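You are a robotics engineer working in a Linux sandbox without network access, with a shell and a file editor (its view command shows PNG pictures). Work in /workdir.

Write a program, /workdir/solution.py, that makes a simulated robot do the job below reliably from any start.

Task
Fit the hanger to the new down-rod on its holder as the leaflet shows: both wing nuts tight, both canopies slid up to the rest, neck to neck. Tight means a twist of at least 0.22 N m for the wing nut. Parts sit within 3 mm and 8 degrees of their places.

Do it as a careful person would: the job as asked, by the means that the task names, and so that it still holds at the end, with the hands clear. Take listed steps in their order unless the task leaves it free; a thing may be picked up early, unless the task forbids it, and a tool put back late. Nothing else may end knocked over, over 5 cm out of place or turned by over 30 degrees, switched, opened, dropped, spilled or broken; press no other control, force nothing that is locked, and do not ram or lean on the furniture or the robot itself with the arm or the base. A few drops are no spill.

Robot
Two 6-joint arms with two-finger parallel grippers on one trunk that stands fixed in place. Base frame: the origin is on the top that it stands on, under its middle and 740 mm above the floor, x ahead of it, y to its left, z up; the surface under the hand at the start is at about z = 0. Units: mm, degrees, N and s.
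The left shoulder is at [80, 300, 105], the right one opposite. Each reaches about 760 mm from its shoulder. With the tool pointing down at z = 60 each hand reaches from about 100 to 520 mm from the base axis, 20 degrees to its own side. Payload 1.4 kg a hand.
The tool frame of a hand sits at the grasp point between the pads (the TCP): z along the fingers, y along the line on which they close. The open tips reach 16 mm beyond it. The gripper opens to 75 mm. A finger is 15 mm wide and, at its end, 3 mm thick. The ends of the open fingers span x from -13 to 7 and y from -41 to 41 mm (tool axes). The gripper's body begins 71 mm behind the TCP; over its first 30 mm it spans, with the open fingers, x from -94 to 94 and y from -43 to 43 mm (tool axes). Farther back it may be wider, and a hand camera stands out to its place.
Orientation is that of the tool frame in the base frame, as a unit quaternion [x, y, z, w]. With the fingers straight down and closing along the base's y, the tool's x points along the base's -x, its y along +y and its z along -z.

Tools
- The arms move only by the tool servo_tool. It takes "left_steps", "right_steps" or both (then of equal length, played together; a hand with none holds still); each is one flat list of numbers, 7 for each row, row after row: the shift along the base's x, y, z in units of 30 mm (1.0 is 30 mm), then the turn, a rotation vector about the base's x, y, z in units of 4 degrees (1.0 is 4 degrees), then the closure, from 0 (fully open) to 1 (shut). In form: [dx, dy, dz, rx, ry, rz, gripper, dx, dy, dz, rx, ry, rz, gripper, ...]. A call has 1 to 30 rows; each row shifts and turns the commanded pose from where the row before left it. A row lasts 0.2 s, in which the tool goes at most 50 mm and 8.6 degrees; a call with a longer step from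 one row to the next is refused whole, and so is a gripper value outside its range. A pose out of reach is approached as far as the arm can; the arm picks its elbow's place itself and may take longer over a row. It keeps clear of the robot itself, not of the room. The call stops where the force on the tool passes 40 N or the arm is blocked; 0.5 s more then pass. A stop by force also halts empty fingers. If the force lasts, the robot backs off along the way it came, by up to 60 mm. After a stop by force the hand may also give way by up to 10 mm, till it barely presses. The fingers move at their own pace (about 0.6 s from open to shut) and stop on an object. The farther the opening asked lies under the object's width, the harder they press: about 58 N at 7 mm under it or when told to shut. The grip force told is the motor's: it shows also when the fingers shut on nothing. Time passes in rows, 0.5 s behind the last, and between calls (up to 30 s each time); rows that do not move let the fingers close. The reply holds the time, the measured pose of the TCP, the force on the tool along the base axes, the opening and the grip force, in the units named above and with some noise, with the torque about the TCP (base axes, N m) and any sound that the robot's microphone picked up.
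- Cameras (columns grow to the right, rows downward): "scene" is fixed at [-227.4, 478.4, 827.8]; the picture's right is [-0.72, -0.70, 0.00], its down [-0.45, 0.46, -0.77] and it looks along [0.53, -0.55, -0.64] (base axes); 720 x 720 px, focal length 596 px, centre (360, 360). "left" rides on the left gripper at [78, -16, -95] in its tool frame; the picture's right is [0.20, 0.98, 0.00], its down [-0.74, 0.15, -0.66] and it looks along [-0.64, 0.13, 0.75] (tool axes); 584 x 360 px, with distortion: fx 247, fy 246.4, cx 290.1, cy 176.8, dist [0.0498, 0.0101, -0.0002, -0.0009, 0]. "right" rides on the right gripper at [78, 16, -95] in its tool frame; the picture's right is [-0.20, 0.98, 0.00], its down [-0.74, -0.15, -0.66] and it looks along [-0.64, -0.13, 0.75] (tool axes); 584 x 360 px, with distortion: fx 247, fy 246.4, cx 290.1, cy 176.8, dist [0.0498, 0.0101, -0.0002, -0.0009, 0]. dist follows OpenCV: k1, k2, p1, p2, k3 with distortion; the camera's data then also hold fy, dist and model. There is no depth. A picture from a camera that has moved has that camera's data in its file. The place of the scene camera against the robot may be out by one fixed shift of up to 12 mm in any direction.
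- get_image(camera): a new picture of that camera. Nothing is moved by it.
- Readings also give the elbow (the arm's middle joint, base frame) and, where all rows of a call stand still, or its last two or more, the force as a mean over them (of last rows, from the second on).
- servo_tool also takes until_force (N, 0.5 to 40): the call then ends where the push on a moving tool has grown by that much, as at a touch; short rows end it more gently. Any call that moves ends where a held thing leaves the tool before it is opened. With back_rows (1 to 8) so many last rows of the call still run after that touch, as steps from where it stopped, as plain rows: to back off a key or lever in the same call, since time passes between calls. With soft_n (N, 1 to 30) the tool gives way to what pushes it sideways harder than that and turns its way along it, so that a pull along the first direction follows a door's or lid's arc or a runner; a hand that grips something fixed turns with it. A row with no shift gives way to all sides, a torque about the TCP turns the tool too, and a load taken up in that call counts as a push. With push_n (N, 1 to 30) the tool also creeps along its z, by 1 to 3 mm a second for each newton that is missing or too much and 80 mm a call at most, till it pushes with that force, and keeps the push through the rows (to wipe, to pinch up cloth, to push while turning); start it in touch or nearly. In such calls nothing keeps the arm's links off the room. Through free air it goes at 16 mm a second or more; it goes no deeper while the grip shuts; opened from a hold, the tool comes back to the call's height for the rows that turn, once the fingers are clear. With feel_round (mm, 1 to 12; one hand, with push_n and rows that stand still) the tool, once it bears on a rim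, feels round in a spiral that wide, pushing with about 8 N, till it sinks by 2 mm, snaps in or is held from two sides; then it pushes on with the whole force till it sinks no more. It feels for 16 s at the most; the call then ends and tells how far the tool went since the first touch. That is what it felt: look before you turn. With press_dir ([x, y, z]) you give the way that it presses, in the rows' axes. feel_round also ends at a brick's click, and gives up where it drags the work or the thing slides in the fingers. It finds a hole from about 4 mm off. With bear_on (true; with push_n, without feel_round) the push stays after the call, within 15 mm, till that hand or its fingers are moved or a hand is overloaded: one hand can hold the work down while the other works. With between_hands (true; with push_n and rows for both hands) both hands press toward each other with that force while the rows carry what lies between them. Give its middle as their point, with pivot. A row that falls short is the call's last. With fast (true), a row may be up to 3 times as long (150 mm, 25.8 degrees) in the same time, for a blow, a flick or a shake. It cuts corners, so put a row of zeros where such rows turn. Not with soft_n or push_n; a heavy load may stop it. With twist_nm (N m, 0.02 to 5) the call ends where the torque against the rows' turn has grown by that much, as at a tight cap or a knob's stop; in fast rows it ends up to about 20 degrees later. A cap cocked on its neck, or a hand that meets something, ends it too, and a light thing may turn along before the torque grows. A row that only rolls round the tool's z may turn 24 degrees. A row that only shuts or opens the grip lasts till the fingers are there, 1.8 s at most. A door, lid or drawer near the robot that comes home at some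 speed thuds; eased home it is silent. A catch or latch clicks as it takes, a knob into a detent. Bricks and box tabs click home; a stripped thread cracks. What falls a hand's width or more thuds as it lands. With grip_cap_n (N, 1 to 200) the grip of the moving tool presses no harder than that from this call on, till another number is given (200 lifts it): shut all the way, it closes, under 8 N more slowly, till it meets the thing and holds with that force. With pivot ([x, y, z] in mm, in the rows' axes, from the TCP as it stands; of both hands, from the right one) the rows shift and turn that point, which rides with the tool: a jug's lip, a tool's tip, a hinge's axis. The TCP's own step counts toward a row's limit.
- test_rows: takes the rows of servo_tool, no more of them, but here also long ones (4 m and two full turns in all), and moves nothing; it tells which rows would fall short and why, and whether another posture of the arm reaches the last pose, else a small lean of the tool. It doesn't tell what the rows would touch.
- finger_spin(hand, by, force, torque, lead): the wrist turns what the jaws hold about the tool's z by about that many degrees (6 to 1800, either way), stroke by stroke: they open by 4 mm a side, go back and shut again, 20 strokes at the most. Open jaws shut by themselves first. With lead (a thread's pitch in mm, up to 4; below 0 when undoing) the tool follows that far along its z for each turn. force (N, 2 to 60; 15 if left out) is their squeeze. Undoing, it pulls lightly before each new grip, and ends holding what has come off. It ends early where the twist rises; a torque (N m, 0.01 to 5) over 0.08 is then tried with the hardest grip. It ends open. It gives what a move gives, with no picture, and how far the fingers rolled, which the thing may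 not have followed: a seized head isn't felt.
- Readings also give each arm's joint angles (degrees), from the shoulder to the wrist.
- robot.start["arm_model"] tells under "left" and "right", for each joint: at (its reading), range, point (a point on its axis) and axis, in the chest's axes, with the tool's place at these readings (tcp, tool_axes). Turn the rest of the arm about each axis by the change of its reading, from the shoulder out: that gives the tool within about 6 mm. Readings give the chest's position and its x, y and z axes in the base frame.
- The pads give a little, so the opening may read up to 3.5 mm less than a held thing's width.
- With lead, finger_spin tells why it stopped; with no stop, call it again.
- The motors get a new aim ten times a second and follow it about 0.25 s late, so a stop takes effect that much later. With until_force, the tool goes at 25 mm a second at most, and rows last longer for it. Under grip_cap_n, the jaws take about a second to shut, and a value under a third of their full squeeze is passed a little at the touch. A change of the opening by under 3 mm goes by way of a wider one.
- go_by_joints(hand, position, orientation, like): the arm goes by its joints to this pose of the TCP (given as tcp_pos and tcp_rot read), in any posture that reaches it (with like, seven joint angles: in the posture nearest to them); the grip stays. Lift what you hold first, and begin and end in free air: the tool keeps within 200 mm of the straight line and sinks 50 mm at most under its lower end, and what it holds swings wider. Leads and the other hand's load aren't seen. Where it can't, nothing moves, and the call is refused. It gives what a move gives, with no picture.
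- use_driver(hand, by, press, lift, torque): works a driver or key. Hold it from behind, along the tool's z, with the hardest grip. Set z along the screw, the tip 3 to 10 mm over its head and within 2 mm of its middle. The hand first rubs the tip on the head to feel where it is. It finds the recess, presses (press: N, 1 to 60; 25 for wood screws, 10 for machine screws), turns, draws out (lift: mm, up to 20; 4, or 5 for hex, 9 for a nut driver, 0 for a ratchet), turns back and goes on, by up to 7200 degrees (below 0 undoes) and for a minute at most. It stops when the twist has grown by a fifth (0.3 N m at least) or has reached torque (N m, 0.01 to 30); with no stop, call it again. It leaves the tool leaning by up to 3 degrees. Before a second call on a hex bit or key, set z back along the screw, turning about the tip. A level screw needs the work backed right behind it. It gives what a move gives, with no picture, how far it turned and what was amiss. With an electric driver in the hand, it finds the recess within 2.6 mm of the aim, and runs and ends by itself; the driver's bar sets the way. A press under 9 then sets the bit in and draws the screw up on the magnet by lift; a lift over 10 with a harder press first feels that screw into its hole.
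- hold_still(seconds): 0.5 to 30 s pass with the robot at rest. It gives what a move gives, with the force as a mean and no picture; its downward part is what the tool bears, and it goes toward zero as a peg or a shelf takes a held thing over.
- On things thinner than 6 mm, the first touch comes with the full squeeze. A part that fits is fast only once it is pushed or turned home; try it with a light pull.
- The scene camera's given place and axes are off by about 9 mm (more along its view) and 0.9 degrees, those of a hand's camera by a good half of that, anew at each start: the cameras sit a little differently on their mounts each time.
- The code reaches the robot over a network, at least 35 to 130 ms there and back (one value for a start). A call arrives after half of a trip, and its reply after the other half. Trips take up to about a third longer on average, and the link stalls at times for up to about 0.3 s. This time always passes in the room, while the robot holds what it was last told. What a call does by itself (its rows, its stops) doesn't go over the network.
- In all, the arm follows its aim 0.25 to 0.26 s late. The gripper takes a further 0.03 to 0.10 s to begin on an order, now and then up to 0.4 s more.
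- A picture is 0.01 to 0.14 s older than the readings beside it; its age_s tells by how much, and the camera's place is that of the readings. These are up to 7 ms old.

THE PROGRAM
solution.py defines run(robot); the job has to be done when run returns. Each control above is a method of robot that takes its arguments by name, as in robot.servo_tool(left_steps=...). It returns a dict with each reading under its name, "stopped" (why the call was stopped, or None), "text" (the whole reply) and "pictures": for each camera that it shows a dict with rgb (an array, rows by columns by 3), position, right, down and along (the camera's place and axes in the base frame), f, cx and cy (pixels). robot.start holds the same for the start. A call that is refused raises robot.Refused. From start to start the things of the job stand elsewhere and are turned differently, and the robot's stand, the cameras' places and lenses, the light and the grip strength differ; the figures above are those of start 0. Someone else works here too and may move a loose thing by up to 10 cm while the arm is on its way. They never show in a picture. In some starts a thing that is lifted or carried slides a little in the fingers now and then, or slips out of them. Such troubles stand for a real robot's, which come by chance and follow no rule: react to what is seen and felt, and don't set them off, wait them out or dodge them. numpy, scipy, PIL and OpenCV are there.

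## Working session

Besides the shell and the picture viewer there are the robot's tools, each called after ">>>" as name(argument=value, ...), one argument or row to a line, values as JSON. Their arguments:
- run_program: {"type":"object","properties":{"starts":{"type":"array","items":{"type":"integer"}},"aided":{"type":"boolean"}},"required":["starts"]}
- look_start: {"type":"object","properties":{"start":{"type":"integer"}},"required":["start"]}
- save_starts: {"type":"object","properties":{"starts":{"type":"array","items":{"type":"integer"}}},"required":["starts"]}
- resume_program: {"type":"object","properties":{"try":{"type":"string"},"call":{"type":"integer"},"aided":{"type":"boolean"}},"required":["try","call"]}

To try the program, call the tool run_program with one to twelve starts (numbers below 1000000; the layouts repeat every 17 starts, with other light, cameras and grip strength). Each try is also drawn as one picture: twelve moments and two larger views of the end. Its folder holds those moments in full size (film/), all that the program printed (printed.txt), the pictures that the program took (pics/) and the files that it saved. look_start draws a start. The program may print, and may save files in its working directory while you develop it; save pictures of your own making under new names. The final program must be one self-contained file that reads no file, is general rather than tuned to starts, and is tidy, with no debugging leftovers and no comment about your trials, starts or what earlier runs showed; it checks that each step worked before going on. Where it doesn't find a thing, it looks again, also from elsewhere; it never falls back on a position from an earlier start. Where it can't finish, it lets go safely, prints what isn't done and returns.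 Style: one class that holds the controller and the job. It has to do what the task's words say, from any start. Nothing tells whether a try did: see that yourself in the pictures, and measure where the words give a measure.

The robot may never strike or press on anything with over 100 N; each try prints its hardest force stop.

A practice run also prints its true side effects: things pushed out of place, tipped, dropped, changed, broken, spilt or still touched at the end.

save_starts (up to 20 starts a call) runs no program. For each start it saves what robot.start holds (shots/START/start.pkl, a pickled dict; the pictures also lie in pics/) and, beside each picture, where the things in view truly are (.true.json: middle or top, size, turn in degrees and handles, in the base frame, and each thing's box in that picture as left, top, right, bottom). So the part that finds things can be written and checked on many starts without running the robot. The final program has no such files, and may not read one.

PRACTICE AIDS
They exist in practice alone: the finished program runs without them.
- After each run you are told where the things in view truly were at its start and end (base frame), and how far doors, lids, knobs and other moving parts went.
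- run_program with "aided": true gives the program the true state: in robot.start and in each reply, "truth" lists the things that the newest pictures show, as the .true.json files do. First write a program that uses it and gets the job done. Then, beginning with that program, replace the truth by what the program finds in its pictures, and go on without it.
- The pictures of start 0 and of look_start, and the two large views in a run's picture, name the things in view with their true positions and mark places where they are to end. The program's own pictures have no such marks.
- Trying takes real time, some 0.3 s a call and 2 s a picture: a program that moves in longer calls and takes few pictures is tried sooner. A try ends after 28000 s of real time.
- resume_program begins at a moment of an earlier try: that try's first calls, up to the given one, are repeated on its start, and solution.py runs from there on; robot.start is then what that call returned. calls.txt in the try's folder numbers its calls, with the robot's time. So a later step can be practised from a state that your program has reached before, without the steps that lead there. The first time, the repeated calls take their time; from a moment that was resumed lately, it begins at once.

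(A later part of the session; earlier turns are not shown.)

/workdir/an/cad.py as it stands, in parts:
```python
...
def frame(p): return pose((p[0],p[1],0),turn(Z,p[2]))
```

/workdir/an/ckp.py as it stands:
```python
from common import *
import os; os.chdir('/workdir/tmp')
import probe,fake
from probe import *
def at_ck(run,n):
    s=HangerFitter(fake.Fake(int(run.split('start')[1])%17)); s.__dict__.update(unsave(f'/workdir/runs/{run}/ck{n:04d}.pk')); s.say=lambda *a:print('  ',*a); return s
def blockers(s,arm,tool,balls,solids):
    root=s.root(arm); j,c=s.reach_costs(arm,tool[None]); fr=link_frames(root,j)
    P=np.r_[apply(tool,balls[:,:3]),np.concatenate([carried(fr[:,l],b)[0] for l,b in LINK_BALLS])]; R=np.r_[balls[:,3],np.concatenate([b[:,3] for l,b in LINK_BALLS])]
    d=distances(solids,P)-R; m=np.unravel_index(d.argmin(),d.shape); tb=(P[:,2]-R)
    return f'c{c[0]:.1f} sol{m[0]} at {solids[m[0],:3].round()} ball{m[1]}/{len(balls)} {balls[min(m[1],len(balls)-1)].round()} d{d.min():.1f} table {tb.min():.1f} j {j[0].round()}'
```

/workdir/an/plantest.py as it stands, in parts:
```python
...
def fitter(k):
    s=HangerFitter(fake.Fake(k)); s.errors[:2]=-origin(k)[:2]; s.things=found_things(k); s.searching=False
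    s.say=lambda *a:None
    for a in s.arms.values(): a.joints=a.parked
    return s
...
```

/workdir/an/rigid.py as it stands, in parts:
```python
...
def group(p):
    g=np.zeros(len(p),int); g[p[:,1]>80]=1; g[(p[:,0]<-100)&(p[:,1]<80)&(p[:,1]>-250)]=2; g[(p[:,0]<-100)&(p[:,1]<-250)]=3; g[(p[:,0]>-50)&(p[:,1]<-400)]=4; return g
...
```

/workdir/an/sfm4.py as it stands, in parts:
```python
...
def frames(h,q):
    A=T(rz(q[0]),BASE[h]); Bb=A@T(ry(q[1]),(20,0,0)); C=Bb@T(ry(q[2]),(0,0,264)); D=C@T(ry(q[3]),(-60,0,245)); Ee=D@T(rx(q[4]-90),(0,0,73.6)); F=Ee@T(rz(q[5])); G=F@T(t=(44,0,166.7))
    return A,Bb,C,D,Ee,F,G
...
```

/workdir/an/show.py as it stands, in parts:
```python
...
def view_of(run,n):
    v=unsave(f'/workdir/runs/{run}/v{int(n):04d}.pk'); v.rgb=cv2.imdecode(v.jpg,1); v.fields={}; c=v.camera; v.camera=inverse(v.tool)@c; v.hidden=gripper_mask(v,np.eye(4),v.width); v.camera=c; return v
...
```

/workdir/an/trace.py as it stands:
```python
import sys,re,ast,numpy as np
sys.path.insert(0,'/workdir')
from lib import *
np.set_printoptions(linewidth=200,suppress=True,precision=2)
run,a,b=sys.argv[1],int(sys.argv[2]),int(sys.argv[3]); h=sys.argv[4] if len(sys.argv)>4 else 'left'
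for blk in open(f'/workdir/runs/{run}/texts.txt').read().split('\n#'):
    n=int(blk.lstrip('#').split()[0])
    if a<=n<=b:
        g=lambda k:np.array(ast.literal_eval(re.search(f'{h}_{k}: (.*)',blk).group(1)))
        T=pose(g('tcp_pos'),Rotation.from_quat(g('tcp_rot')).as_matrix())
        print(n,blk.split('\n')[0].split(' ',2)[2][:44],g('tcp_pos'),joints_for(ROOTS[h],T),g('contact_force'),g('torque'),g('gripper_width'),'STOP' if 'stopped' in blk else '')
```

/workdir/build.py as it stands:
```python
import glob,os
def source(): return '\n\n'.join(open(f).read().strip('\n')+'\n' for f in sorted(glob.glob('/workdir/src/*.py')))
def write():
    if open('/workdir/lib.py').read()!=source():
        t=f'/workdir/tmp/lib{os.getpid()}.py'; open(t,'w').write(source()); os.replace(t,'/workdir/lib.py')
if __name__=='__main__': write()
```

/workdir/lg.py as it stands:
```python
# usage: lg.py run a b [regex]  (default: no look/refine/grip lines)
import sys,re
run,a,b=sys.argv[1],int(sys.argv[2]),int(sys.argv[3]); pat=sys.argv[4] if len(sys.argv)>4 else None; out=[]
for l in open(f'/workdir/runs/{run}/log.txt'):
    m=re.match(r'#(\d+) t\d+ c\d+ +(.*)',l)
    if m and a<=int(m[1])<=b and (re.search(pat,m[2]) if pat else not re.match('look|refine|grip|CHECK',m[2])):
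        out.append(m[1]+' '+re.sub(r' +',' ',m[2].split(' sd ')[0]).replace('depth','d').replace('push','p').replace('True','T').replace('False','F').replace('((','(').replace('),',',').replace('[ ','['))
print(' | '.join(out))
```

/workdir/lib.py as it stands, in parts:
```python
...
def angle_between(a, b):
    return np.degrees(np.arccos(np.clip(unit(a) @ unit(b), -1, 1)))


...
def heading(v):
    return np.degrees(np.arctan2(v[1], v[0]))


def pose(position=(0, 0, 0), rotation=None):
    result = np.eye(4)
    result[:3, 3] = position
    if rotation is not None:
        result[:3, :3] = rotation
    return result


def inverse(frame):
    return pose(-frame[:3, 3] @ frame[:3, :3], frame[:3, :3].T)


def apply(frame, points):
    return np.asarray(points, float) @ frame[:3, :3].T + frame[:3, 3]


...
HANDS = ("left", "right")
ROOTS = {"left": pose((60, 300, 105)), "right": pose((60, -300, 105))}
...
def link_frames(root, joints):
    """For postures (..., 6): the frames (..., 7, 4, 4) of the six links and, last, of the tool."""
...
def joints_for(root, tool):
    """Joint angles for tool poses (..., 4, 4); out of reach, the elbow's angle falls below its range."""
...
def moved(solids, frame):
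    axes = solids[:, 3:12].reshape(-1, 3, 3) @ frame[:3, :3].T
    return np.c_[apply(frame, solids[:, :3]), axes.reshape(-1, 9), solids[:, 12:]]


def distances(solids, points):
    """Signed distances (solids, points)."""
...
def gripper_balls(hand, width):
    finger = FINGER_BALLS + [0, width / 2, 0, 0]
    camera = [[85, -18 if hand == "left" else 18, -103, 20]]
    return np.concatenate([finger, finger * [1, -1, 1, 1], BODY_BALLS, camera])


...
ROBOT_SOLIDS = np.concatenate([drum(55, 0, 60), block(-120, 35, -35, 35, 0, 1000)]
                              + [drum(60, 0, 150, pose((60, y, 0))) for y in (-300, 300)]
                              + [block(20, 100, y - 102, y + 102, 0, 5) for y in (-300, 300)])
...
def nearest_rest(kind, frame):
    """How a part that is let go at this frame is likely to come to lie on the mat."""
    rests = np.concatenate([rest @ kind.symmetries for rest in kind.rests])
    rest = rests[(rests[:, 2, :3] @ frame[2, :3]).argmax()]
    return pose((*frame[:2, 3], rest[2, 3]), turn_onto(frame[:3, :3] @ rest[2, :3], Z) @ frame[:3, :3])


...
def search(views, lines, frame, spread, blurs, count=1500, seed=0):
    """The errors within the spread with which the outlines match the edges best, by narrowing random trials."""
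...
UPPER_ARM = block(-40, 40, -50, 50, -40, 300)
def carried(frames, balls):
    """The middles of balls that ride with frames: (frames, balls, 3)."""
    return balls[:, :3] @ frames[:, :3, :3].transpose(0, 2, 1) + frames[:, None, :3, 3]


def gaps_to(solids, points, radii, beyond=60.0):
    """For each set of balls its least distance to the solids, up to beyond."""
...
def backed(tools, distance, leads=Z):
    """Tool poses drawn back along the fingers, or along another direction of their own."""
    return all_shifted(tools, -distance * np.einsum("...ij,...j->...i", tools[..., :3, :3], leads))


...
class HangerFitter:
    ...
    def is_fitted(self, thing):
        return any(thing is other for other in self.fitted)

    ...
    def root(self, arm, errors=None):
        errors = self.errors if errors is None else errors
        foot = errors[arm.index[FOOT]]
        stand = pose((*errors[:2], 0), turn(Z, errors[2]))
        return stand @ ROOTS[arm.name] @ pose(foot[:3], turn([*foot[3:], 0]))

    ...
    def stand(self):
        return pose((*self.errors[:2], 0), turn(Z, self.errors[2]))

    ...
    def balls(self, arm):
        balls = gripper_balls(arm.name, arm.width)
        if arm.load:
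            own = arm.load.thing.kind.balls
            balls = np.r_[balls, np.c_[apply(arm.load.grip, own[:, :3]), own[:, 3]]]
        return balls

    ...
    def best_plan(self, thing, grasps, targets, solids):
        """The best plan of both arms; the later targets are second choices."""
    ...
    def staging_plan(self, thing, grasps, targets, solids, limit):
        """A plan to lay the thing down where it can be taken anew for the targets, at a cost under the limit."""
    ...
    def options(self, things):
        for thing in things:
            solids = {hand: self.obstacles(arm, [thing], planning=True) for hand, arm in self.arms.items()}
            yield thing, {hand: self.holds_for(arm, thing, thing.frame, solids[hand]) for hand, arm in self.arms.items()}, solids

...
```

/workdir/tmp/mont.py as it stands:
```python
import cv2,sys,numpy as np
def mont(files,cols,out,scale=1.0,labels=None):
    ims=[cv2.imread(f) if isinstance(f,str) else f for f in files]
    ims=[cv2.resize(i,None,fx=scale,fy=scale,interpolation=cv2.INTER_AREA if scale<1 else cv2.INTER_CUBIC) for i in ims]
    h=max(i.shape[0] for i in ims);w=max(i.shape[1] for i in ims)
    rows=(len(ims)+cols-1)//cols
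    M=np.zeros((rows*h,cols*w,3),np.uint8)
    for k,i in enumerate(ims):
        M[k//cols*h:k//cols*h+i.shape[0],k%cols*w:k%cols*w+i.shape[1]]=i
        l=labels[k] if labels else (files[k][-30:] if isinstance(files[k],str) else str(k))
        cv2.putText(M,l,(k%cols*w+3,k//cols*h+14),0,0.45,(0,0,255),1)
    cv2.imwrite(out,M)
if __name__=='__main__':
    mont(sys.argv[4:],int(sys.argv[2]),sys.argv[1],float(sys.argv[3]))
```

```bash
cd /workdir; sed -n 625,652p runs/023_start683/log.txt | cut -c1-200; sed -n 11735,11760p runs/023_start683/texts.txt | cut -c1-200; cd an; python trace.py 023_start683 736 748 right
```

```text
#708 t1319 c149 twist 26.61 0.19 13.5 3.5
#709 t1320 c149 twist 25.81 0.23 13.5 4.7
#710 t1321 c149 twist 23.5 0.31 13.5 5.9
#711 t1323 c149 twist 20.83 0.31 13.5 6.49
#712 t1324 c149 twist 17.99 0.34 13.5 6.91
#713 t1325 c149 twist 14.92 0.36 13.5 7.24
#714 t1326 c150 twist 12.01 0.41 13.5 7.45
#715 t1328 c150 twist 9.3 0.46 13.5 7.45
#719 t1335 c150 look l 1 0.73 408 1.53
#723 t1341 c150 look l 1 0.79 425 1.09
#723 t1341 c150   refine wing nut True 0.76 142 [-0.13 -0.17 -0.05  0.2  -0.16  1.01] [ -0.44 -64.46  76.02]
#723 t1341 c150 nut 25 0 [ -0.44 -64.46  76.02] 111.96
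#725 t1344 c150 twist 112.82 0.41 37.4 3.5
#726 t1345 c150 twist 112.3 0.44 37.4 3.5
#728 t1348 c150 CHECKPOINT the first canopy rss 317
#728 t1348 c155 PLAN canopy right 1.8 0.0 False 3.0 [0. 0. 1.] [-280.   -360.     26.07] 0
#731 t1364 c155 look r 1 0.8 278 1.54
#731 t1364 c156   refine canopy True 0.85 168 [-0.58 -0.92  0.97  0.17  0.06 -0.38] [-320.36 -303.99   27.66]
#733 t1367 c156 look r 1 0.81 305 1.22
#733 t1367 c156   refine canopy True 0.88 200 [ 0.13  0.09  0.3   0.05 -0.01  0.05] [-320.33 -304.     27.87]
#738 t1373 c156 look r 1 0.8 293 1.34
#738 t1373 c157   grip True [((0.84), 199)] [ 1.82 -4.99  1.92  4.35 -0.51 -0.02] sd [0.19 0.16 0.34 0.29 0.22 1.09]
#740 t1379 c158 look r 1 0.8 402 6.77
#740 t1379 c159   grip True [((0.78), 206)] [ 0.1  -0.16  0.3   0.39  0.26  0.02] sd [0.17 0.13 0.27 0.24 0.23 0.68]
#743 t1386 c159 TROUBLE Trouble the hand was stopped
#743 t1386 c159 CHECKPOINT the first canopy rss 341
#745 t1388 c159 TROUBLE Trouble the hand was stopped
#745 t1388 c159 CHECKPOINT the first canopy rss 341
right_torque: [0.05, 0.02, 0.0]
right_gripper_width: 15.6
right_gripper_force: 0.1
right_joint angles: [81.0, -41.2, 0.0, 160.0, 14.5, 124.9, 25.0]
right_elbow: [34.8, -449.4, 303.5]
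right hand out of reach, approached as far as the arm can: row 3 (row 3: the arm would meet the robot's body; short by 6.0 mm and 0.0 degrees)
right joints allow a turn about the tool's z of: [100.0, 0.0]
chest position: [-0.2, -0.0, 105.0]
chest axes: [[1.0, 0.0, 0.0], [0.0, 1.0, 0.0], [0.0, 0.0, 1.0]]
#744 servo_tool {'right_steps': 2}
time_s: 1386.8
left_tcp_pos: [120.4, 521.0, 218.2]
left_tcp_rot: [-0.553, 0.787, 0.185, 0.202]
left_contact_force: [0.6, -0.1, 0.0]
left_mean force: [0.58, 0.55, 0.37]
left_torque: [0.03, -0.01, 0.08]
left_gripper_width: 50.6
left_gripper_force: 0.0
left_joint angles: [-72.2, -24.9, 0.0, 105.1, 68.1, 92.8, -2.8]
left_elbow: [33.3, 214.0, 346.5]
right_tcp_pos: [173.7, -92.4, 57.6]
right_tcp_rot: [-0.304, 0.83, 0.136, 0.447]
right_contact_force: [2.7, 1.8, -2.6]
right_mean force: [2.05, 0.88, -2.93]
right_torque: [0.05, -0.03, 0.01]
right_gripper_width: 15.6
736 {'right_steps': 2, 'grip_cap_n': 200} [173.5  11.   58.9] [ 72.55  22.75  92.13  65.09  -1.85 -27.67] [1.5 1.9 8.1] [-0.06  0.31 -0.02] 3.9 
737 {'right_steps': 8} [175.1  10.7  85.5] [ 72.22  21.68  87.48  70.53  -1.98 -27.75] [2.1 6.5 0.9] [ 0.03  0.01 -0.01] 3.5 
739 {'right_steps': 20} [178.8 -88.1  61.8] [ 80.   -38.16 157.41  15.18  34.55  23.27] [-1.8 -1.4  1.5] [-0.09  0.09  0.06] 3.5 
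741 {'right_steps': 8} [186.6 -87.1  46.8] [ 77.44 -36.55 161.4    7.35  33.13  22.07] [-1.1  0.7  2.6] [-0.04  0.04 -0.04] 3.5 
742 {'right_steps': 2} [186.  -86.7  46. ] [ 77.2  -36.39 161.31   7.44  32.45  21.85] [-0.9 -1.8 -0.1] [ 0.04  0.   -0.06] 15.6 
743 {'right_steps': 8} [173.7 -91.9  57.8] [ 81.04 -41.24 159.96  14.55  34.81  24.98] [ 2.1  1.4 -3. ] [0.05 0.02 0.  ] 15.6 
744 {'right_steps': 2} [173.7 -92.4  57.6] [ 81.15 -41.19 159.93  14.77  35.11  25.44] [ 2.7  1.8 -2.6] [ 0.05 -0.03  0.01] 15.6 
745 {'right_steps': 8} [173.4 -92.3  58.1] [ 81.24 -41.31 159.88  14.91  35.16  25.62] [ 3.   1.4 -1.7] [ 0.12 -0.03  0.03] 15.6 
746 {'right_steps': 2} [173.4 -92.4  58.1] [ 81.23 -41.35 159.89  14.93  35.15  25.61] [ 3.4  2.2 -1.1] [ 0.08 -0.05 -0.01] 15.6 
747 {'right_steps': 8} [173.4 -92.4  58.1] [ 81.23 -41.35 159.89  14.93  35.15  25.61] [ 1.8  1.6 -2.5] [ 0.07 -0.02 -0.01] 15.6 
748 {'right_steps': 2} [173.4 -92.4  58.1] [ 81.23 -41.35 159.89  14.93  35.15  25.61] [ 1.3  1.3 -2.1] [ 0.08 -0.05  0.03] 15.6 
```

```bash
cd /workdir/an; cat > t60.py <<'E'
from ckp import *
s=at_ck('023_start683',745); arm=s.arms['right']
tool=s.tool(arm); balls=s.balls(arm)
for d in (0,6,15,40):
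    t=backed(tool,d)
    R=moved(ROBOT_SOLIDS,s.stand())
    print(d,blockers(s,arm,t,balls,R))
    j=joints_for(s.root(arm),t); fr=link_frames(s.root(arm),j[None])
    ua=np.linalg.inv(fr[:,1])@fr[:,6]; low=balls[:,2]>-30
    print('  own',gaps_to(UPPER_ARM,carried(ua,balls[~low]),balls[~low,3]), 'per solid',[(round(float((distances(R[k:k+1],apply(t,balls[:,:3]))[0]-balls[:,3]).min()),1)) for k in range(len(R))])
print(np.array([fr[0,k,:3,3] for k in range(7)])-s.stand()[:3,3])
E
python t60.py
```

```text
0 c0.0 sol4 at [-371. -617.    2.] ball295/296 [  85.   18. -103.   20.] d31.1 table 24.7 j [ 79. -41. 160.  15.  36.  20.]
  own [38.13] per solid [65.4, 55.8, 53.5, 292.6, 31.1, 283.1]
6 c0.0 sol4 at [-371. -617.    2.] ball295/296 [  85.   18. -103.   20.] d32.1 table 28.0 j [ 80. -42. 160.  17.  37.  21.]
  own [34.03] per solid [67.0, 54.3, 51.2, 295.2, 32.1, 285.6]
15 c0.0 sol4 at [-371. -617.    2.] ball295/296 [  85.   18. -103.   20.] d34.2 table 33.0 j [ 83. -44. 159.  21.  38.  23.]
  own [28.02] per solid [70.0, 52.5, 48.0, 299.1, 34.2, 289.6]
40 c0.0 sol2 at [-371. -617.   75.] ball296/296 [  85.   18. -103.   20.] d36.1 table 46.8 j [ 90. -48. 155.  33.  43.  31.]
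  own [12.31] per solid [80.9, 47.4, 41.1, 310.9, 44.5, 301.8]
[[  36.29 -291.2   106.88]
 [  35.33 -271.22  106.89]
 [  42.9  -467.78  282.97]
 [  31.06 -216.3   267.3 ]
 [  29.41 -169.51  210.51]
 [  29.41 -169.51  210.51]
 [ 126.05 -107.16   82.06]]
```

```bash
cd /workdir/an; cat trace.py | head -20; cat > t61.py <<'E'
from common import *
import re,glob
out=[]
for f in sorted(glob.glob('/workdir/runs/02[123]*/texts.txt')):
    T=open(f).read()
    for hand in HANDS:
        P=re.findall(hand+r'_tcp_pos: (\[.*?\])\n'+hand+r'_tcp_rot: (\[.*?\])',T)
        tools=np.array([pose(eval(a),Rotation.from_quat(eval(b)).as_matrix()) for a,b in P[::1]])
        tools=tools[np.r_[True,np.abs(np.diff(tools,axis=0)).max((1,2))>1]]
        balls=gripper_balls(hand,30)[-22:]
        pts=carried(tools,balls)
        d=(distances(ROBOT_SOLIDS[:4],pts.reshape(-1,3)).reshape(4,len(tools),-1)-balls[:,3]).min(2)
        j=joints_for(ROOTS[hand],tools); fr=link_frames(ROOTS[hand],j)
        ua=np.linalg.inv(fr[:,1])@fr[:,6]; own=gaps_to(UPPER_ARM,carried(ua,balls),balls[:,3])
        out.append((f.split('/')[-2],hand,d.min(1).round(),own.min().round()))
for k in range(4):
    print(k,[(o[0][-3:],o[1][0],int(o[2][k])) for o in sorted(out,key=lambda o:o[2][k])[:7]])
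print('own',[(o[0][-3:],o[1][0],int(o[3])) for o in sorted(out,key=lambda o:o[3])[:7]])
E
python t61.py
```

```text
import sys,re,ast,numpy as np
sys.path.insert(0,'/workdir')
from lib import *
np.set_printoptions(linewidth=200,suppress=True,precision=2)
run,a,b=sys.argv[1],int(sys.argv[2]),int(sys.argv[3]); h=sys.argv[4] if len(sys.argv)>4 else 'left'
for blk in open(f'/workdir/runs/{run}/texts.txt').read().split('\n#'):
    n=int(blk.lstrip('#').split()[0])
    if a<=n<=b:
        g=lambda k:np.array(ast.literal_eval(re.search(f'{h}_{k}: (.*)',blk).group(1)))
        T=pose(g('tcp_pos'),Rotation.from_quat(g('tcp_rot')).as_matrix())
        print(n,blk.split('\n')[0].split(' ',2)[2][:44],g('tcp_pos'),joints_for(ROOTS[h],T),g('contact_force'),g('torque'),g('gripper_width'),'STOP' if 'stopped' in blk else '')
0 [('690', 'r', 3), ('519', 'l', 20), ('522', 'l', 20), ('684', 'l', 25), ('525', 'l', 27), ('684', 'r', 30), ('689', 'r', 33)]
1 [('689', 'r', 4), ('690', 'r', 10), ('526', 'r', 13), ('519', 'l', 16), ('523', 'r', 18), ('522', 'l', 20), ('687', 'r', 20)]
2 [('690', 'r', 19), ('348', 'r', 20), ('515', 'r', 22), ('696', 'r', 22), ('526', 'r', 23), ('353', 'r', 24), ('683', 'r', 24)]
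3 [('684', 'l', 16), ('344', 'l', 21), ('694', 'l', 23), ('519', 'l', 28), ('689', 'l', 28), ('686', 'l', 29), ('522', 'l', 30)]
own [('520', 'r', 9), ('689', 'l', 10), ('522', 'l', 12), ('684', 'l', 13), ('344', 'l', 14), ('686', 'l', 15), ('683', 'r', 17)]
```

```bash
cd /workdir/an; cat plantest.py; cat t50.py; cat ../fake.py
```

```text
from common import *
import os; os.chdir('/workdir/tmp')
import probe,fake
from probe import *
def found_things(k):
    from sv import truth_run,RUNS
    T=truth_run(RUNS[k]); out=[]
    for t in unsave(f'/workdir/tmp/found{k}.pk'):
        q=min((q for q in T if q.kind is t.kind),key=lambda q:np.linalg.norm(q.at-t.frame[:3,3]))
        f=t.frame.copy()
        if np.linalg.norm(q.at-f[:3,3])>3: f[:3,3]=q.at
        out.append(thing_of(t.kind,f,spread_of(2,2,.7,.5,.5,2)))
    return out
def fitter(k):
    s=HangerFitter(fake.Fake(k)); s.errors[:2]=-origin(k)[:2]; s.things=found_things(k); s.searching=False
    s.say=lambda *a:None
    for a in s.arms.values(): a.joints=a.parked
    return s
if __name__=='__main__':
  for k in map(int,sys.argv[1:]):
    s=fitter(k); out=[]; t0=time.time()
    for n,st in enumerate(STEPS):
        kind,targets=st.kind,st.targets
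        c=[t for t in s.things if t.kind is kind and not s.is_fitted(t)]
        if not c: out.append(kind.name+' ?'); continue
        for m in range(6):
            t1=time.time(); w=next((t for t in s.things if not s.is_fitted(t) and s.is_in_the_way(t,kind)),None)
            p=s.choose([w],next(x.targets for x in STEPS if x.kind is w.kind),False) if w else s.choose(c,targets)
            dt=f'({time.time()-t1:.0f}s)'*(time.time()-t1>8)
            if p is None: out.append((w.kind if w else kind).name.upper()+' NONE'+dt); s.fitted[n]=c[0]; c[0].frame=targets[0].frames[0]; break
            if p.target is None:
                T=p.thing.frame@p.hold; out.append(f'SHOVE {p.arm.name[0]}{p.cost:.1f} way{p.way} z{T[:3,2]} at{T[:3,3]}'+dt); p.thing.frame=nearest_rest(p.thing.kind,shifted(p.thing.frame,SHOVE*p.way)); continue
            stg=not p.target.entry
            tag=('WAY ' if w else '')+f'{p.thing.kind.name[-4:]} {p.arm.name[0]}{p.cost:.1f}'+('>' if stg else '')+('' if stg or p.target is targets[0] else '*')+dt
            if p.awkward:
                T=p.thing.frame@p.hold; tag+=f'[AWK w{p.width}/{p.opening} tilt{angle_between(T[:3,2],-Z):.0f} lean{np.degrees(np.arcsin(T[2,1])):.0f} lead{p.lead[0]:.1f} left{angle_between(p.goal[:3,2],Z):.0f}]'
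            if stg or p.cost>4 or dt: out.append(tag)
            if stg: p.thing.moves+=1; p.thing.frame=nearest_rest(p.thing.kind,p.goal)
            else: s.fitted[n]=p.thing; p.thing.frame=p.goal if kind is not CANOPY else targets[0].frames[0]; break
    print(k,'|'.join(out),round(time.time()-t0,1),flush=True)
from show import *
import re,glob
for d in sorted(glob.glob('/workdir/runs/02[23]_*')):
    run=d.split('/')[-1]; L=open(d+'/log.txt').read().splitlines()
    for i,l in enumerate(L):
        if 'PLAN rod' in l:
            nx=[x for x in L[i+1:i+200] if re.search(' (push|PLAN|TROUBLE) ',x)][:1]
            s=' '.join(l.split()[3:9])
            if nx and ' push ' in nx[0]:
                n=int(nx[0].split()[0][1:])-1
                v=view_of(run,n); m=np.array([[0,-64,62.]]); px=project(v,m)[0]
                loc=apply(inverse(v.tool),m)[0]
                hid=sample(v.hidden,px[None],cv2.INTER_NEAREST)
                j=[k for k in range(i,len(L)) if ' home ' in L[k]][0]
                print(run,s,'hole in tool',loc.round(),'px',px.round(),'hidden',hid,'tries',sum(' try ' in x or ' push 2.5' in x for x in L[i:j]),'downs',sum(' down ' in x for x in L[i:j]),L[j].split('home')[1],[x.split('rod')[1][:70] for x in L[j:j+4] if 'refine rod' in x])
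            else: print(run,s)
import sys,pickle,os,numpy as np,time
sys.path.insert(0,'/workdir')
from lib import *
class Fake:
    def __init__(s,k):
        s.start=pickle.load(open(f'/workdir/shots/{k}/start.pkl','rb')); s.r=dict(s.start); s.rows=0
        s.p={h:pose(s.r[h+'_tcp_pos'],Rotation.from_quat(s.r[h+'_tcp_rot']).as_matrix()) for h in HANDS}
    def servo_tool(s,**k):
        for h in HANDS:
            for r in np.reshape(k.get(h+'_steps',[]),(-1,7)):
                assert np.linalg.norm(r[:3])*30<=50 and np.linalg.norm(r[3:6])*4<=8.6
                s.p[h]=nudged(s.p[h],np.r_[r[:3]*30,r[3:6]*4]); s.rows+=1; s.r[h+'_gripper_width']=75*(1-r[6])
            s.r[h+'_tcp_pos']=s.p[h][:3,3]; s.r[h+'_tcp_rot']=Rotation.from_matrix(s.p[h][:3,:3]).as_quat()
        s.r['stopped']=None; s.r['text']=''; return dict(s.r)
    def hold_still(s,seconds): return dict(s.r)
    def get_image(s,camera): return dict(pictures={camera:{}})
if __name__=='__main__':
    k=int(sys.argv[1]); d=f'/workdir/tmp/fake_start{k}'; os.makedirs(d,exist_ok=True); os.chdir(d); import solution; r=Fake(k); solution.run(r); print(r.rows,'rows')
```

```bash
cd /workdir; for d in runs/02[23]_*; do echo -n "$(basename $d) L$(( ${d##*start} % 17 )): "; awk '/PLAN rod/{if(n)printf "(%d) ",t; printf "%s c%s e%s ",$6,$7,$8; n=1;t=0;on=1} /PLAN (reel|strap|canopy|washer)/{if(on)printf "(%d) ",t; on=0;n=0} on&&/push 2.5/{t++} END{print ""}' $d/log.txt; done
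```

```text
022_start511 L1: left c0.74 e33.5 (1) 
022_start512 L2: right c0.35 e33.5 (2) 
022_start513 L3: left c4.04 e33.5 (1) 
022_start515 L5: left c2.16 e33.5 (3) 
022_start516 L6: 
022_start517 L7: right c0.85 e33.5 (1) 
022_start519 L9: left c2.45 e33.5 (1) 
022_start520 L10: right c0.49 e33.5 (1) 
022_start522 L12: right c2.77 e33.5 (1) 
022_start523 L13: left c1.72 e33.5 (1) 
022_start525 L15: right c0.64 e33.5 (1) 
022_start526 L16: right c4.01 e33.5 (1) 
023_start680 L0: right c0.36 e33.5 (1) 
023_start682 L2: right c0.38 e33.5 (1) 
023_start683 L3: left c3.98 e33.5 (4) left c4.68 e33.5 (2) 
023_start684 L4: left c3.96 e33.5 (0) left c5.85 e33.5 (1) 
023_start686 L6: left c4.91 e33.5 (0) right c6.17 e33.5 
023_start687 L7: right c0.14 e33.5 (1) 
023_start688 L8: left c1.68 e33.5 (3) 
023_start689 L9: left c1.19 e33.5 (1) 
023_start690 L10: right c0.11 e33.5 (1) 
023_start691 L11: right c1.78 e33.5 (1) 
023_start694 L14: left c2.36 e33.5 (10) 
023_start696 L16: right c5.05 e33.5 (1) 
```

```bash
cd /workdir/an; cat > t62.py <<'E'
from plantest import *
for k in map(int,sys.argv[1:]):
    s=fitter(k); t0=time.time()
    for n,st in enumerate(STEPS[:4]):
        c=[t for t in s.things if t.kind is st.kind and not s.is_fitted(t)]; s.fitted[n]=c[0]; c[0].frame=st.targets[0].frames[0]
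    rod=[t for t in s.things if t.kind is ROD]; targets=STEPS[4].targets
    (thing,grasps,solids),=s.options(rod)
    d=s.best_plan(thing,grasps,targets,solids)
    def info(p):
        T=p.goal@p.hold; return f'{p.arm.name[0]} c{p.cost:.1f} hole{apply(inverse(T),np.array([[0,-64,62.]]))[0].round()} tilt{angle_between(T[:3,2],-Z):.0f} J{joints_for(s.root(p.arm),T).round()}'
    line=f'{k} rod at {thing.frame[:3,3].round()} yaw{heading(thing.frame[:3,0]):.0f} direct '+(info(d) if d else 'none')
    if not d or d.cost>2.5:
        st=s.staging_plan(thing,grasps,targets,solids,d.cost-1 if d else np.inf)
        if st:
            thing.frame=nearest_rest(ROD,st.goal); (thing,grasps,solids),=s.options(rod); d2=s.best_plan(thing,grasps,targets,solids)
            line+=f'\n     staged {st.arm.name[0]} c{st.cost:.1f} at {st.goal[:3,3].round()} yaw{heading(st.goal[:3,0]):.0f} then '+info(d2)
        else: line+='\n     no staging'
    print(line,round(time.time()-t0),flush=True)
E
(python t62.py 0 1 2 3 4 5 6 7 8 > ../tmp/o1.txt &  python t62.py 9 10 11 12 13 14 15 16 > ../tmp/o2.txt; wait); cat ../tmp/o1.txt ../tmp/o2.txt
```

```text
0 rod at [-210. -233.   10.] yaw81 direct r c0.3 hole[59. -0. 19.] tilt15 J[ 14.  32.  81.  63. -15. 105.] 1
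1 rod at [ -53. -392.   10.] yaw75 direct l c0.8 hole[59.  2. 10.] tilt17 J[-26.  27.  89.  54. -13.  64.] 0
2 rod at [-106. -465.   10.] yaw93 direct r c0.3 hole[58.  2.  1.] tilt15 J[  8.  17. 102.  47.   2.  98.] 0
3 rod at [-148. -574.   10.] yaw154 direct l c3.8 hole[ 40.  -0. -31.] tilt38 J[-5. 30. 84. 63. 38. 84.]
     staged r c2.6 at [ -60. -560.   10.] yaw120 then l c2.6 hole[ 45.  -0. -25.] tilt30 J[-8. 30. 82. 64. 30. 81.] 6
4 rod at [-308. -301.   10.] yaw117 direct l c1.2 hole[59.  2. 19.] tilt21 J[-29.  31.  85.  59. -20.  60.] 1
5 rod at [-285. -308.   10.] yaw114 direct l c1.6 hole[ 49.  -0. -19.] tilt22 J[-24.  36.  71.  64.  21.  64.] 1
6 rod at [-107. -503.    9.] yaw105 direct l c5.2 hole[ 41.   2. -31.] tilt40 J[-27.  23.  97.  29.  27.  60.]
     staged r c1.0 at [-280. -120.   10.] yaw-120 then l c1.0 hole[55.  2. -6.] tilt17 J[-38.  37.  72.  56.  -3.  53.] 7
7 rod at [-279. -390.   10.] yaw62 direct r c0.7 hole[58.  2.  1.] tilt15 J[-23.  23.  93.  50.  -6.  67.] 0
8 rod at [-305. -285.   10.] yaw85 direct l c1.0 hole[55.  2. -6.] tilt17 J[-33.  30.  83.  51.  -1.  58.] 0
9 rod at [-312. -214.   10.] yaw76 direct l c1.5 hole[ 52.  -0. -13.] tilt15 J[-14.  32.  77.  68.  15.  75.] 0
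10 rod at [-297. -365.   10.] yaw121 direct r c0.3 hole[58.  0.  1.] tilt0 J[-16.  22.  93.  66.   0.  74.] 0
11 rod at [-192. -261.    9.] yaw174 direct r c1.4 hole[58. -0. 27.] tilt22 J[ 18.  34.  82.  58. -21. 110.] 0
12 rod at [-114. -353.   10.] yaw16 direct r c1.8 hole[59. -0. 17.] tilt14 J[ 21.  36.  76.  64. -13. 112.] 0
13 rod at [-267. -366.    9.] yaw123 direct l c1.3 hole[55.  2. -6.] tilt17 J[-20.  20.  97.  47.   2.  71.] 1
14 rod at [-319. -250.    9.] yaw86 direct l c1.7 hole[ 49.  -0. -19.] tilt22 J[-24.  36.  71.  64.  20.  64.] 0
15 rod at [-220. -409.   10.] yaw0 direct r c0.3 hole[59.  2. 10.] tilt17 J[  4.  17. 103.  45.  -7.  94.] 0
16 rod at [-285. -375.   11.] yaw161 direct r c5.1 hole[-59.  -2.  35.] tilt33 J[ 44.  43.  64.  43. -12. -47.]
     staged r c1.1 at [-280. -240.   10.] yaw-90 then l c1.1 hole[55.  2. -6.] tilt17 J[-33.  30.  83.  51.  -1.  58.] 5
```

```bash
cd /workdir; grep -n "PLAN rod" -A14 runs/023_start686/log.txt | grep -v " look " | cut -c1-190 | head -50;  grep -n "PLAN rod" -A8 runs/023_start684/log.txt | grep -v " look " | cut -c1-190 | head -12
```

```text
202:#234 t465 c103 PLAN rod left 4.91 33.5 False 19.0 [0. 0. 1.] [   0.  -199.2   52.5] 0
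204-#238 t480 c103   refine rod False 0.03 78 [-0.47 -0.11  0.01 -0.4   0.3   8.1 ] [-106.74 -503.59    9.94]
205-#238 t480 c103 TROUBLE Missing rod
206-#238 t480 c103 CHECKPOINT the rod rss 310
211-#252 t508 c107 doubtful rod [ -31.8  -568.75    9.44] 0.88 0.38 False
216-#260 t527 c111 found rod [ -32.64 -569.03    9.88] 0.91 True
217:#260 t527 c111 PLAN rod right 6.17 33.5 False 19.0 [0. 0. 1.] [   0.  -199.2   52.5] 0
219-#263 t537 c111   refine rod True 0.91 11 [ 0.32  0.04  0.02 -0.43  1.5   0.03] [ -32.33 -568.99    9.9 ]
221-#265 t540 c112   refine rod True 0.87 15 [ 0.15 -0.05  0.14 -0.43  1.64  0.14] [ -32.16 -569.06   10.02]
223-#270 t546 c112   grip True [((0.85), 13)] [-0.07  0.24  0.66 -0.06 -0.63  0.21] sd [0.58 0.7  1.18 0.8  0.55 0.38]
225-#272 t550 c112   grip True [((0.85), 13)] [ 0.02  0.02  0.2   0.01 -0.14  0.  ] sd [0.58 0.69 1.18 0.8  0.55 0.36]
226-#272 t550 c112   refine bolt False 0.0 0 [0. 0. 0. 0. 0. 0.] [-0.01  0.18 55.49]
227-#272 t550 c112   refine bolt True 0.98 15 [-0.15  0.08  0.   -0.05 -0.1   0.  ] [  0.09 -63.89  55.55]
229-#274 t553 c113   grip True [((0.85), 13)] [-0.   -0.   -0.03  0.    0.02 -0.  ] sd [0.58 0.69 1.18 0.79 0.55 0.36]
230-#275 t554 c113 push 2.5 depth 0.99 off 1.25 [-0.11 -1.24 -0.  ]
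231-#276 t556 c113 push 5.5 depth 2.31 off 1.64 [-0.46 -1.58 -0.  ]
171:#193 t387 c83 PLAN rod left 3.96 33.5 False 19.0 [0. 0. 1.] [   0.  -199.2   52.5] 0
173-#196 t396 c84   refine rod True 0.92 135 [ 2.43  1.99 -4.4   0.8  -0.98  0.31] [-305.82 -299.79    4.87]
174-#196 t396 c84 CHECKPOINT the rod rss 319
175:#196 t396 c84 PLAN rod left 5.85 33.5 False 19.0 [0. 0. 1.] [   0.  -199.2   52.5] 0
177-#198 t400 c84   refine rod True 0.94 142 [-1.37 -0.49  0.99  0.19 -0.2  -0.14] [-306.61 -300.08    5.76]
179-#200 t402 c85   refine rod True 0.89 160 [ 0.07  0.14 -0.05  0.22 -0.04 -0.02] [-306.67 -300.02    5.69]
181-#205 t408 c85   grip True [((0.92), 118)] [-1.34  1.33 -1.26 -0.25  0.19 -0.84] sd [0.3  0.13 0.4  0.59 0.25 0.27]
183-#207 t413 c85   grip True [((0.7), 133), ((0.71), 163)] [ 1.95  0.84  2.43 -0.07  1.78 -0.49] sd [0.48 0.21 0.6  0.61 0.4  0.31]
```

```bash
cd /workdir; grep -h -B1 "TROUBLE Missing" runs/023_*/log.txt | grep -v "^--" | cut -c1-170 | awk 'NR%2==1{a=$0} NR%2==0{print a " => " $6 $7}'; sed -n '/^def locate/,/^def /p' src/c_*.py | head -40
```

```text
#329 t624 c100   refine washer True 1.0 107 [-0.1  -0.19  0.03 -0.02  0.   -0.72] [-129.    141.02    9.  ] => washer
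#347 t658 c107   refine washer True 1.0 107 [-0.21  0.05 -0.07  0.01  0.01  0.43] [-32.22 173.32   8.86] => washer
#621 t1186 c215   refine wing nut False 0.09 80 [-1.77 -3.11 -0.01  0.27  0.26  3.41] [-260.     60.      7.44] => wingnut
#859 t1615 c247   refine canopy False 0.27 30 [ 1.55  3.01 -0.22 -1.06  0.4   0.48] [ 142.45 -535.76   26.01] => canopy
#238 t480 c103   refine rod False 0.03 78 [-0.47 -0.11  0.01 -0.4   0.3   8.1 ] [-106.74 -503.59    9.94] => rod
#676 t1258 c160   refine canopy False 0.02 197 [-7.87 -0.15  0.43  0.01 -0.67 -1.38] [ -67.08 -529.49   26.68] => canopy
#145 t335 c83   refine bolt False 0.66 7 [-0.15  0.06  0.01 -0.02 -0.12 -0.  ] [  0.  -64.   55.5] => bolt
#266 t557 c121   refine canopy False 0.01 143 [ -5.34   2.25  -0.2   -0.47  -3.47 -16.22] [-280.    140.     26.07] => canopy
#118 t272 c74   refine bolt False 0.81 7 [ 0.14  0.23 -0.01 -0.06  0.04 -0.  ] [ 0.   0.  55.5] => bolt
#189 t374 c85   refine bush False 0.0 62 [0. 0. 0. 0. 0. 0.] [-62.53 151.58  17.17] => bush
#336 t606 c110   refine washer True 1.0 103 [-0.57 -0.05 -0.36 -0.05 -0.02  0.02] [-101.25  125.53    8.47] => washer
#213 t449 c100   refine wing nut False 0.18 23 [ 2.82  0.56 -0.03  0.05  0.06  1.46] [   5.49 -116.33   16.7 ] => wingnut
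#234 t500 c112   refine wing nut False 0.0 0 [-7.37  1.06 -2.05  1.72  1.2  12.74] [   5.27 -115.82   16.64] => wingnut
#773 t1600 c324   refine wing nut False 0.38 10 [-0.56 -0.02 -0.02  0.   -0.11 -0.27] [   5.4  -116.25   16.66] => wingnut
#228 t465 c90   refine rod False 0.73 5 [-0.    0.01  0.02  0.17  0.02 -0.01] [   0.13 -199.21   52.5 ] => rod
#719 t1403 c158   refine canopy False 0.0 0 [ 2.58 -0.19 -0.43  1.42 -0.92  1.2 ] [ 147.89 -492.86   25.87] => canopy
#737 t1444 c166   refine canopy False 0.0 0 [ 2.57 -0.2  -0.43  1.39 -0.96  1.2 ] [ 147.85 -493.08   25.91] => canopy
#914 t1892 c287   refine canopy False 0.0 0 [ 2.45  1.44 -0.43 -1.63 -0.35  1.21] [ 148.02 -494.78   26.37] => canopy
#930 t1926 c295   refine canopy False 0.0 0 [ 2.6  -0.21 -0.43  1.42 -0.92  1.2 ] [ 147.99 -494.06   26.29] => canopy
#1090 t2365 c432   refine canopy False 0.0 0 [ 2.57 -0.21 -0.43  1.41 -0.93  1.2 ] [ 147.75 -493.82   26.48] => canopy
#1106 t2405 c441   refine canopy False 0.0 0 [ 2.57 -0.21 -0.43  1.41 -0.93  1.2 ] [ 147.92 -493.39   26.35] => canopy
def locate(views, kind, frame, spread, around, drift=0.0):
    """Fit a part in the views; where its pose is too loosely known for that, search first."""
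    loose = np.linalg.norm(spread[:3], 2) + np.radians(np.linalg.norm(spread[3:], 2)) * min(kind.radius, 50) / 2
    loose *= views[0].lens.focal[0] / np.linalg.norm(frame[:3, 3] - views[0].camera[:3, 3])
    errors = None
    if loose > 2.5:
        lines = [outline(view, kind.mesh, frame, around, spacing=2 + kind.radius / 20) for view in views]
        blurs = (4, 2, 1, 1) if loose > 12 else (2, 1, 1)
        errors = search(views, lines, frame, spread, blurs, int(np.clip(60 * loose, 300, 1200)))
    return fit(views, kind.mesh, frame, spread, (3, 2, 2), around, errors, 2 + kind.radius / 60, drift=drift)


def fit_bench(view, mesh, frame, spread, around):
```

```bash
cd /workdir; python lg.py 023_start680 315 372 | grep -v " look " | cut -c1-170; cd an; python trace.py 023_start680 324 333 left; python trace.py 023_start680 342 350 left;  python trace.py 023_start691 331 339 left
```

```text
315 p 2.5 d 0.7 off 0.49 [-0.38 0.25 -0. ] | 316 p 5.5 d 6.71 off 0.32 [-0.06 0.31 -0. ] | 317 try 0 d 7.64 off 0.34 | 318 down 10.5 9.55 0.33 | 319 down 15.5 14.7 0.62 |
324 {'right_steps': 27} [131.8 502.6 216.8] [ 70.59 -25.13 104.42  71.84   0.07  -0.25] [ 1.1  0.7 -0.5] [ 0.03  0.07 -0.02] 47.3 
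325 {'left_steps': 30} [321.7 139.6  62.9] [-52.55  21.17 104.13  67.58 -26.5   65.45] [0.3 0.3 2. ] [-0.03  0.08  0.07] 33.1 
326 {'left_steps': 1} [321.8 139.6  62.9] [-52.53  21.18 104.11  67.58 -26.51  65.46] [ 0.1 -0.6  2.2] [0.   0.08 0.03] 33.1 
328 {'left_steps': 9} [330.1 154.   35.6] [-49.74  22.64 108.83  60.66 -26.9   67.96] [-0.9  0.2  1.7] [0.01 0.07 0.06] 33.1 
330 {'left_steps': 2} [331.8 156.9  30.1] [-49.2   23.02 109.71  59.25 -27.03  68.53] [-1.  -0.5  2. ] [-0.04  0.08  0.06] 33.1 
331 {'left_steps': 4} [331.9 159.2  26. ] [-48.92  23.08 110.67  58.07 -27.07  68.9 ] [-3.   0.1  2.9] [-0.08  0.03  0.  ] 33.0 
332 {'left_steps': 2, 'grip_cap_n': 12} [333.7 161.5  27.6] [-48.94  23.06 110.99  57.97 -28.37  69.3 ] [-1.8  3.2  0.3] [ 0.04 -0.01  0.  ] 10.0 STOP
333 {'left_steps': 2, 'grip_cap_n': 12} [334.  162.   28.1] [-48.93  22.9  111.17  57.81 -28.59  69.27] [ 2.4 -3.3  0.3] [ 0.06 -0.03  0.03] 0.0 
343 {'left_steps': 30} [367.3 178.6  53.6] [ -5.84  22.36  99.71  62.73  19.05 -57.54] [-4.7  0.5  0.3] [ 0.06  0.01 -0.06] 33.2 
344 {'left_steps': 9} [429.2 206.3  59.6] [  4.42  27.36  96.13  60.6   30.27 -84.89] [-5.1 -0.8 -0.1] [ 0.06  0.02 -0.07] 33.2 
346 {'left_steps': 8} [428.4 191.5  33.8] [  2.16  28.93 100.06  53.86  30.42 -87.23] [0.8 0.4 1.8] [ 0.01  0.02 -0.01] 33.2 
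348 {'left_steps': 2} [428.1 187.5  27.1] [  1.51  29.53 100.76  52.42  30.35 -88.  ] [-0.6  0.2  2.2] [-0.07  0.02 -0.03] 33.2 
349 {'left_steps': 3} [427.9 184.9  24.4] [  1.31  29.76 101.42  51.34  30.97 -88.33] [1.5 2.7 4.8] [ 0.07 -0.08 -0.02] 33.0 
350 {'left_steps': 2, 'grip_cap_n': 12} [429.2 184.1  24.8] [  1.26  29.82 101.34  51.06  31.22 -88.45] [3.4 2.1 1.5] [0.05 0.02 0.01] 10.4 STOP
332 {'left_steps': 30} [357.6 202.9  58.6] [  1.31   9.14 116.95  54.25  22.26 -91.68] [-2.8  0.2  0.2] [ 0.05 -0.05 -0.03] 33.8 
333 {'left_steps': 1} [357.6 202.9  58.6] [  1.31   9.14 116.95  54.25  22.26 -91.68] [-3.5 -0.5 -0.1] [ 0.03 -0.03 -0.07] 33.8 
335 {'left_steps': 8} [359.6 192.2  33.6] [ -0.85  11.3  120.56  47.02  22.08 -93.63] [-0.7 -0.4  2.2] [-0.08  0.02 -0.01] 33.8 
337 {'left_steps': 2} [359.3 188.3  27.3] [ -1.58  11.79 121.62  45.07  22.12 -94.52] [-0.6  0.6  2.3] [ 0.02  0.03 -0.02] 33.8 
338 {'left_steps': 3} [359.5 187.2  24.1] [ -1.71  12.25 121.97  44.21  22.29 -94.58] [1.8 4.5 8.5] [ 0.14  0.23 -0.11] 33.8 
339 {'left_steps': 2, 'grip_cap_n': 12} [359.3 185.   24.4] [ -1.82  12.57 121.8   44.33  22.96 -94.57] [-3.8  0.7  4.1] [ 0.08 -0.07 -0.01] 0.2 
```

```bash
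cd /workdir/an; cat > t63.py <<'E'
from show import *
import re,glob
rows=[]
for d in sorted(glob.glob('/workdir/runs/02[123]_*')):
    run=d.split('/')[-1]; L=open(d+'/log.txt').read().splitlines()
    for i,l in enumerate(L):
        m=re.search(r'PLAN (washer|strap) ',l)
        if m:
            seq=[]
            for x in L[i+1:i+14]:
                if re.search('TROUBLE|grip |PLAN|CHECKP',x): end=x; break
                if 'refine' in x: seq.append(x)
            if len(seq)<2: continue
            n=int(seq[1].split()[0][1:])
            try: v=view_of(run,n)
            except Exception as e: continue
            R=v.tool[:3,:3]; tilt=np.degrees(np.arctan2(-R[2,0],-R[2,2])); lean=np.degrees(np.arcsin(R[2,1]))
            rows.append((m.group(1),round(tilt),round(lean),'ok' if 'grip True' in end else 'FAIL:'+run[-3:]+'#'+str(n)+':'+end.split(None,3)[3][:22], seq[1].split()[-1]))
for kind in ('washer','strap'):
    print(kind,' '.join(f'{r[1]}' + ('' if r[3]=='ok' else f'[{r[3]} lean{r[2]}]') for r in sorted(rows) if r[0]==kind))
E
python t63.py; grep -A28 "^#332 " ../runs/023_start680/texts.txt | grep -i "stop\|sound"; grep -A28 "^#350 " ../runs/023_start680/texts.txt | grep -i "stop\|sound"
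```

```text
washer -30[FAIL:340#442:TROUBLE Missing washer lean0] -30[FAIL:512#459:TROUBLE Missing washer lean0] -30[FAIL:512#479:grip False [((0.04), 8 lean0] -30[FAIL:680#329:TROUBLE Missing washer lean0] -30[FAIL:680#347:TROUBLE Missing washer lean0] -30 -30 -30 -30 -30 -30 -23[FAIL:512#498:grip False [((0.03), 6 lean-1] -23[FAIL:517#353:grip False [((0.03), 8 lean0] -23[FAIL:691#336:TROUBLE Missing washer lean0] -23 -23 -23 -23 -23 -23 -23 -23 -23[FAIL:517#372:grip False [((0.04), 8 lean1] -23 -22[FAIL:512#516:grip False [((0.05), 6 lean-1] -22[FAIL:512#534:grip False [((0.06), 6 lean-1] -22[FAIL:512#572:grip False [((0.23), 5 lean-1] -22 -22[FAIL:511#280:TROUBLE Missing washer lean0] -22[FAIL:517#308:TROUBLE Missing washer lean0] -22[FAIL:517#334:grip False [((0.04), 8 lean0] -22[FAIL:520#293:TROUBLE Missing washer lean0] -22[FAIL:526#338:TROUBLE Missing washer lean0] -22[FAIL:688#328:TROUBLE Trouble the ha lean0] -22 -22 -22 -22 -22 -22 -22 -22 -22 -22 -22 -22 -22 -22 -22 -22 -22 -22 -22 -22 -22 -22 -22 -22 -22 -22 -22 -15[FAIL:341#494:TROUBLE Trouble the ha lean0] -15 -15 -15 -15 -15 -15 -15 -15 -15 -15 6 7 22 23
strap -30 -30 -22 -22 -16 -15 -15 -15 -15 -15 -15 -15 -15 -15 -15 -15 -15 -15 -15 -15 -15 -15 -15 -15 -15 -15 -15 -15 -15 -15 -15 -15 -15 -15 -15 -9 -8 -8 -8 -8 -8 -8 -8 -7 -7 -7 0 0 0 0 0 0 15 15 15 15 15 15 22 22 22 22 22 22 23 23 23
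stopped in row 2 (left hand): the held thing left the tool; the commanded pose is now the measured one
stopped in row 2 (left hand): the held thing left the tool; the commanded pose is now the measured one
```

```bash
cd /workdir; for d in runs/02[23]_*; do echo -n "$(basename $d) L$(( ${d##*start} % 17 )): "; awk '/PLAN wing nut/{printf "| %s c%s w%s sw%s: ",$7,$8,$11,$NF; on=1} /PLAN (reel|strap|canopy|washer)/{on=0} on&&/ try /{printf "%.1f/%.1f ",$7,$9} on&&/TROUBLE/{printf "TROUBLE "} on&&/started/{printf "S "}  END{print ""}' $d/log.txt; done | cut -c1-420
```

```text
022_start511 L1: | left c4.09 w15.0 sw150: 2.7/1.1 S | left c2.94 w38.6 sw0: | left c0.96 w38.6 sw150: 1.6/0.4 S 
022_start512 L2: | right c1.47 w38.6 sw150: 2.5/1.7 S | right c16.75 w38.6 sw0: | left c4.29 w38.6 sw0: TROUBLE 
022_start513 L3: | left c0.86 w38.6 sw150: 2.0/0.4 S | left c0.53 w3.6 sw0: TROUBLE | left c4.65 w15.0 sw150: 2.2/0.7 S 
022_start515 L5: | left c1.6 w38.6 sw150: 1.4/0.6 S | left c2.23 w38.6 sw150: 1.8/1.4 S 
022_start516 L6: 
022_start517 L7: | right c0.84 w38.6 sw150: 2.2/1.1 S | right c1.76 w38.6 sw150: 1.7/0.5 S 
022_start519 L9: | left c1.73 w38.6 sw150: 1.7/0.6 S | left c2.77 w38.6 sw0: | left c0.79 w38.6 sw150: 2.4/0.6 S 
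022_start520 L10: | right c0.91 w38.6 sw150: 1.9/1.4 S | right c0.24 w3.6 sw0: | right c0.9 w38.6 sw150: 1.7/1.3 S 
022_start522 L12: | left c3.43 w38.6 sw120: 1.5/0.9 S | left c4.96 w38.6 sw120: 1.5/1.2 S 
022_start523 L13: | left c1.15 w38.6 sw150: 2.1/0.8 S | left c3.12 w15.0 sw150: 1.2/0.8 2.4/0.6 S 
022_start525 L15: | left c1.35 w15.0 sw0: | right c1.31 w38.6 sw150: 1.8/1.5 S | left c3.06 w38.6 sw0: | right c2.29 w38.6 sw150: 1.4/0.6 S 
022_start526 L16: | left c1.22 w38.6 sw150: 2.3/0.8 S TROUBLE | left c2.74 w38.6 sw150: 3.4/0.7 S TROUBLE | left c12.29 w38.6 sw0: TROUBLE | left c16.07 w38.6 sw0: TROUBLE TROUBLE | left c16.05 w38.6 sw0: TROUBLE | left c14.02 w38.6 sw0: TROUBLE TROUBLE 
023_start680 L0: | right c2.76 w38.6 sw120: 1.7/1.3 S | left c3.92 w38.6 sw120: 1.7/1.4 S 
023_start682 L2: | right c1.39 w38.6 sw150: 2.0/1.4 S | right c15.46 w38.6 sw0: TROUBLE TROUBLE | right c2.79 w38.6 sw120: 2.0/0.2 S 
023_start683 L3: | left c0.86 w38.6 sw150: 2.1/0.6 S | left c0.47 w3.6 sw0: | left c0.82 w38.6 sw150: 1.8/0.5 S 
023_start684 L4: | left c1.41 w38.6 sw150: 1.7/0.9 S | left c2.14 w38.6 sw150: 1.7/0.6 S 
023_start686 L6: | right c1.77 w3.6 sw0: TROUBLE -1.1/1.7 -0.6/1.3 TROUBLE TROUBLE TROUBLE TROUBLE TROUBLE TROUBLE TROUBLE TROUBLE 
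023_start687 L7: | right c0.94 w38.6 sw150: 2.5/0.9 S | right c1.82 w38.6 sw150: 1.6/0.5 S 
023_start688 L8: | left c1.45 w38.6 sw150: 2.1/1.8 2.5/1.5 S | left c4.59 w15.0 sw150: 0.6/2.3 0.1/0.6 0.5/0.7 0.9/0.5 0.7/1.3 0.4/0.6 0.5/1.2 0.8/2.2 1.2/2.0 1.1/1.3 0.8/1.6 1.0/1.3 0.7/2.0 1.4/0.7 S 
023_start689 L9: | left c1.86 w38.6 sw150: 1.9/0.9 S | left c3.29 w38.6 sw0: | left c0.91 w38.6 sw150: 1.7/0.6 S 
023_start690 L10: | right c0.83 w38.6 sw150: 2.8/0.9 S | right c0.23 w3.6 sw0: | right c0.82 w38.6 sw150: 1.1/0.7 1.2/1.0 1.1/1.1 -0.1/1.8 1.3/0.5 S 
023_start691 L11: | right c3.23 w38.6 sw120: 2.0/1.1 S | left c0.21 w3.6 sw0: | left c2.98 w38.6 sw120: -0.2/0.6 1.0/0.6 -0.9/0.7 -1.0/1.5 0.6/1.1 -0.3/1.3 -0.8/0.6 -1.3/1.9 -0.4/1.5 0.7/1.1 1.0/1.4 -0.6/2.0 0.6/1.7 -1.0/0.2 TROUBLE | left c3.0 w38.6 sw120: 1.0/0.8 1.5/0.4 S 
023_start694 L14: | left c2.86 w15.0 sw0: TROUBLE | left c2.76 w15.0 sw0: TROUBLE 0.0/1.7 1.3/0.9 1.4/1.3 0.0/3.0 0.6/2.2 1.6/0.5 5.1/0.4 | left c2.37 w38.6 sw150: 1.9/0.2 S TROUBLE TROUBLE | right c7.68 w3.6 sw0: TROUBLE TROUBLE TROUBLE TROUBLE TROUBLE 
023_start696 L16: | left c1.19 w38.6 sw150: 2.5/1.3 S | left c2.38 w38.6 sw150: 2.2/0.5 S 
```

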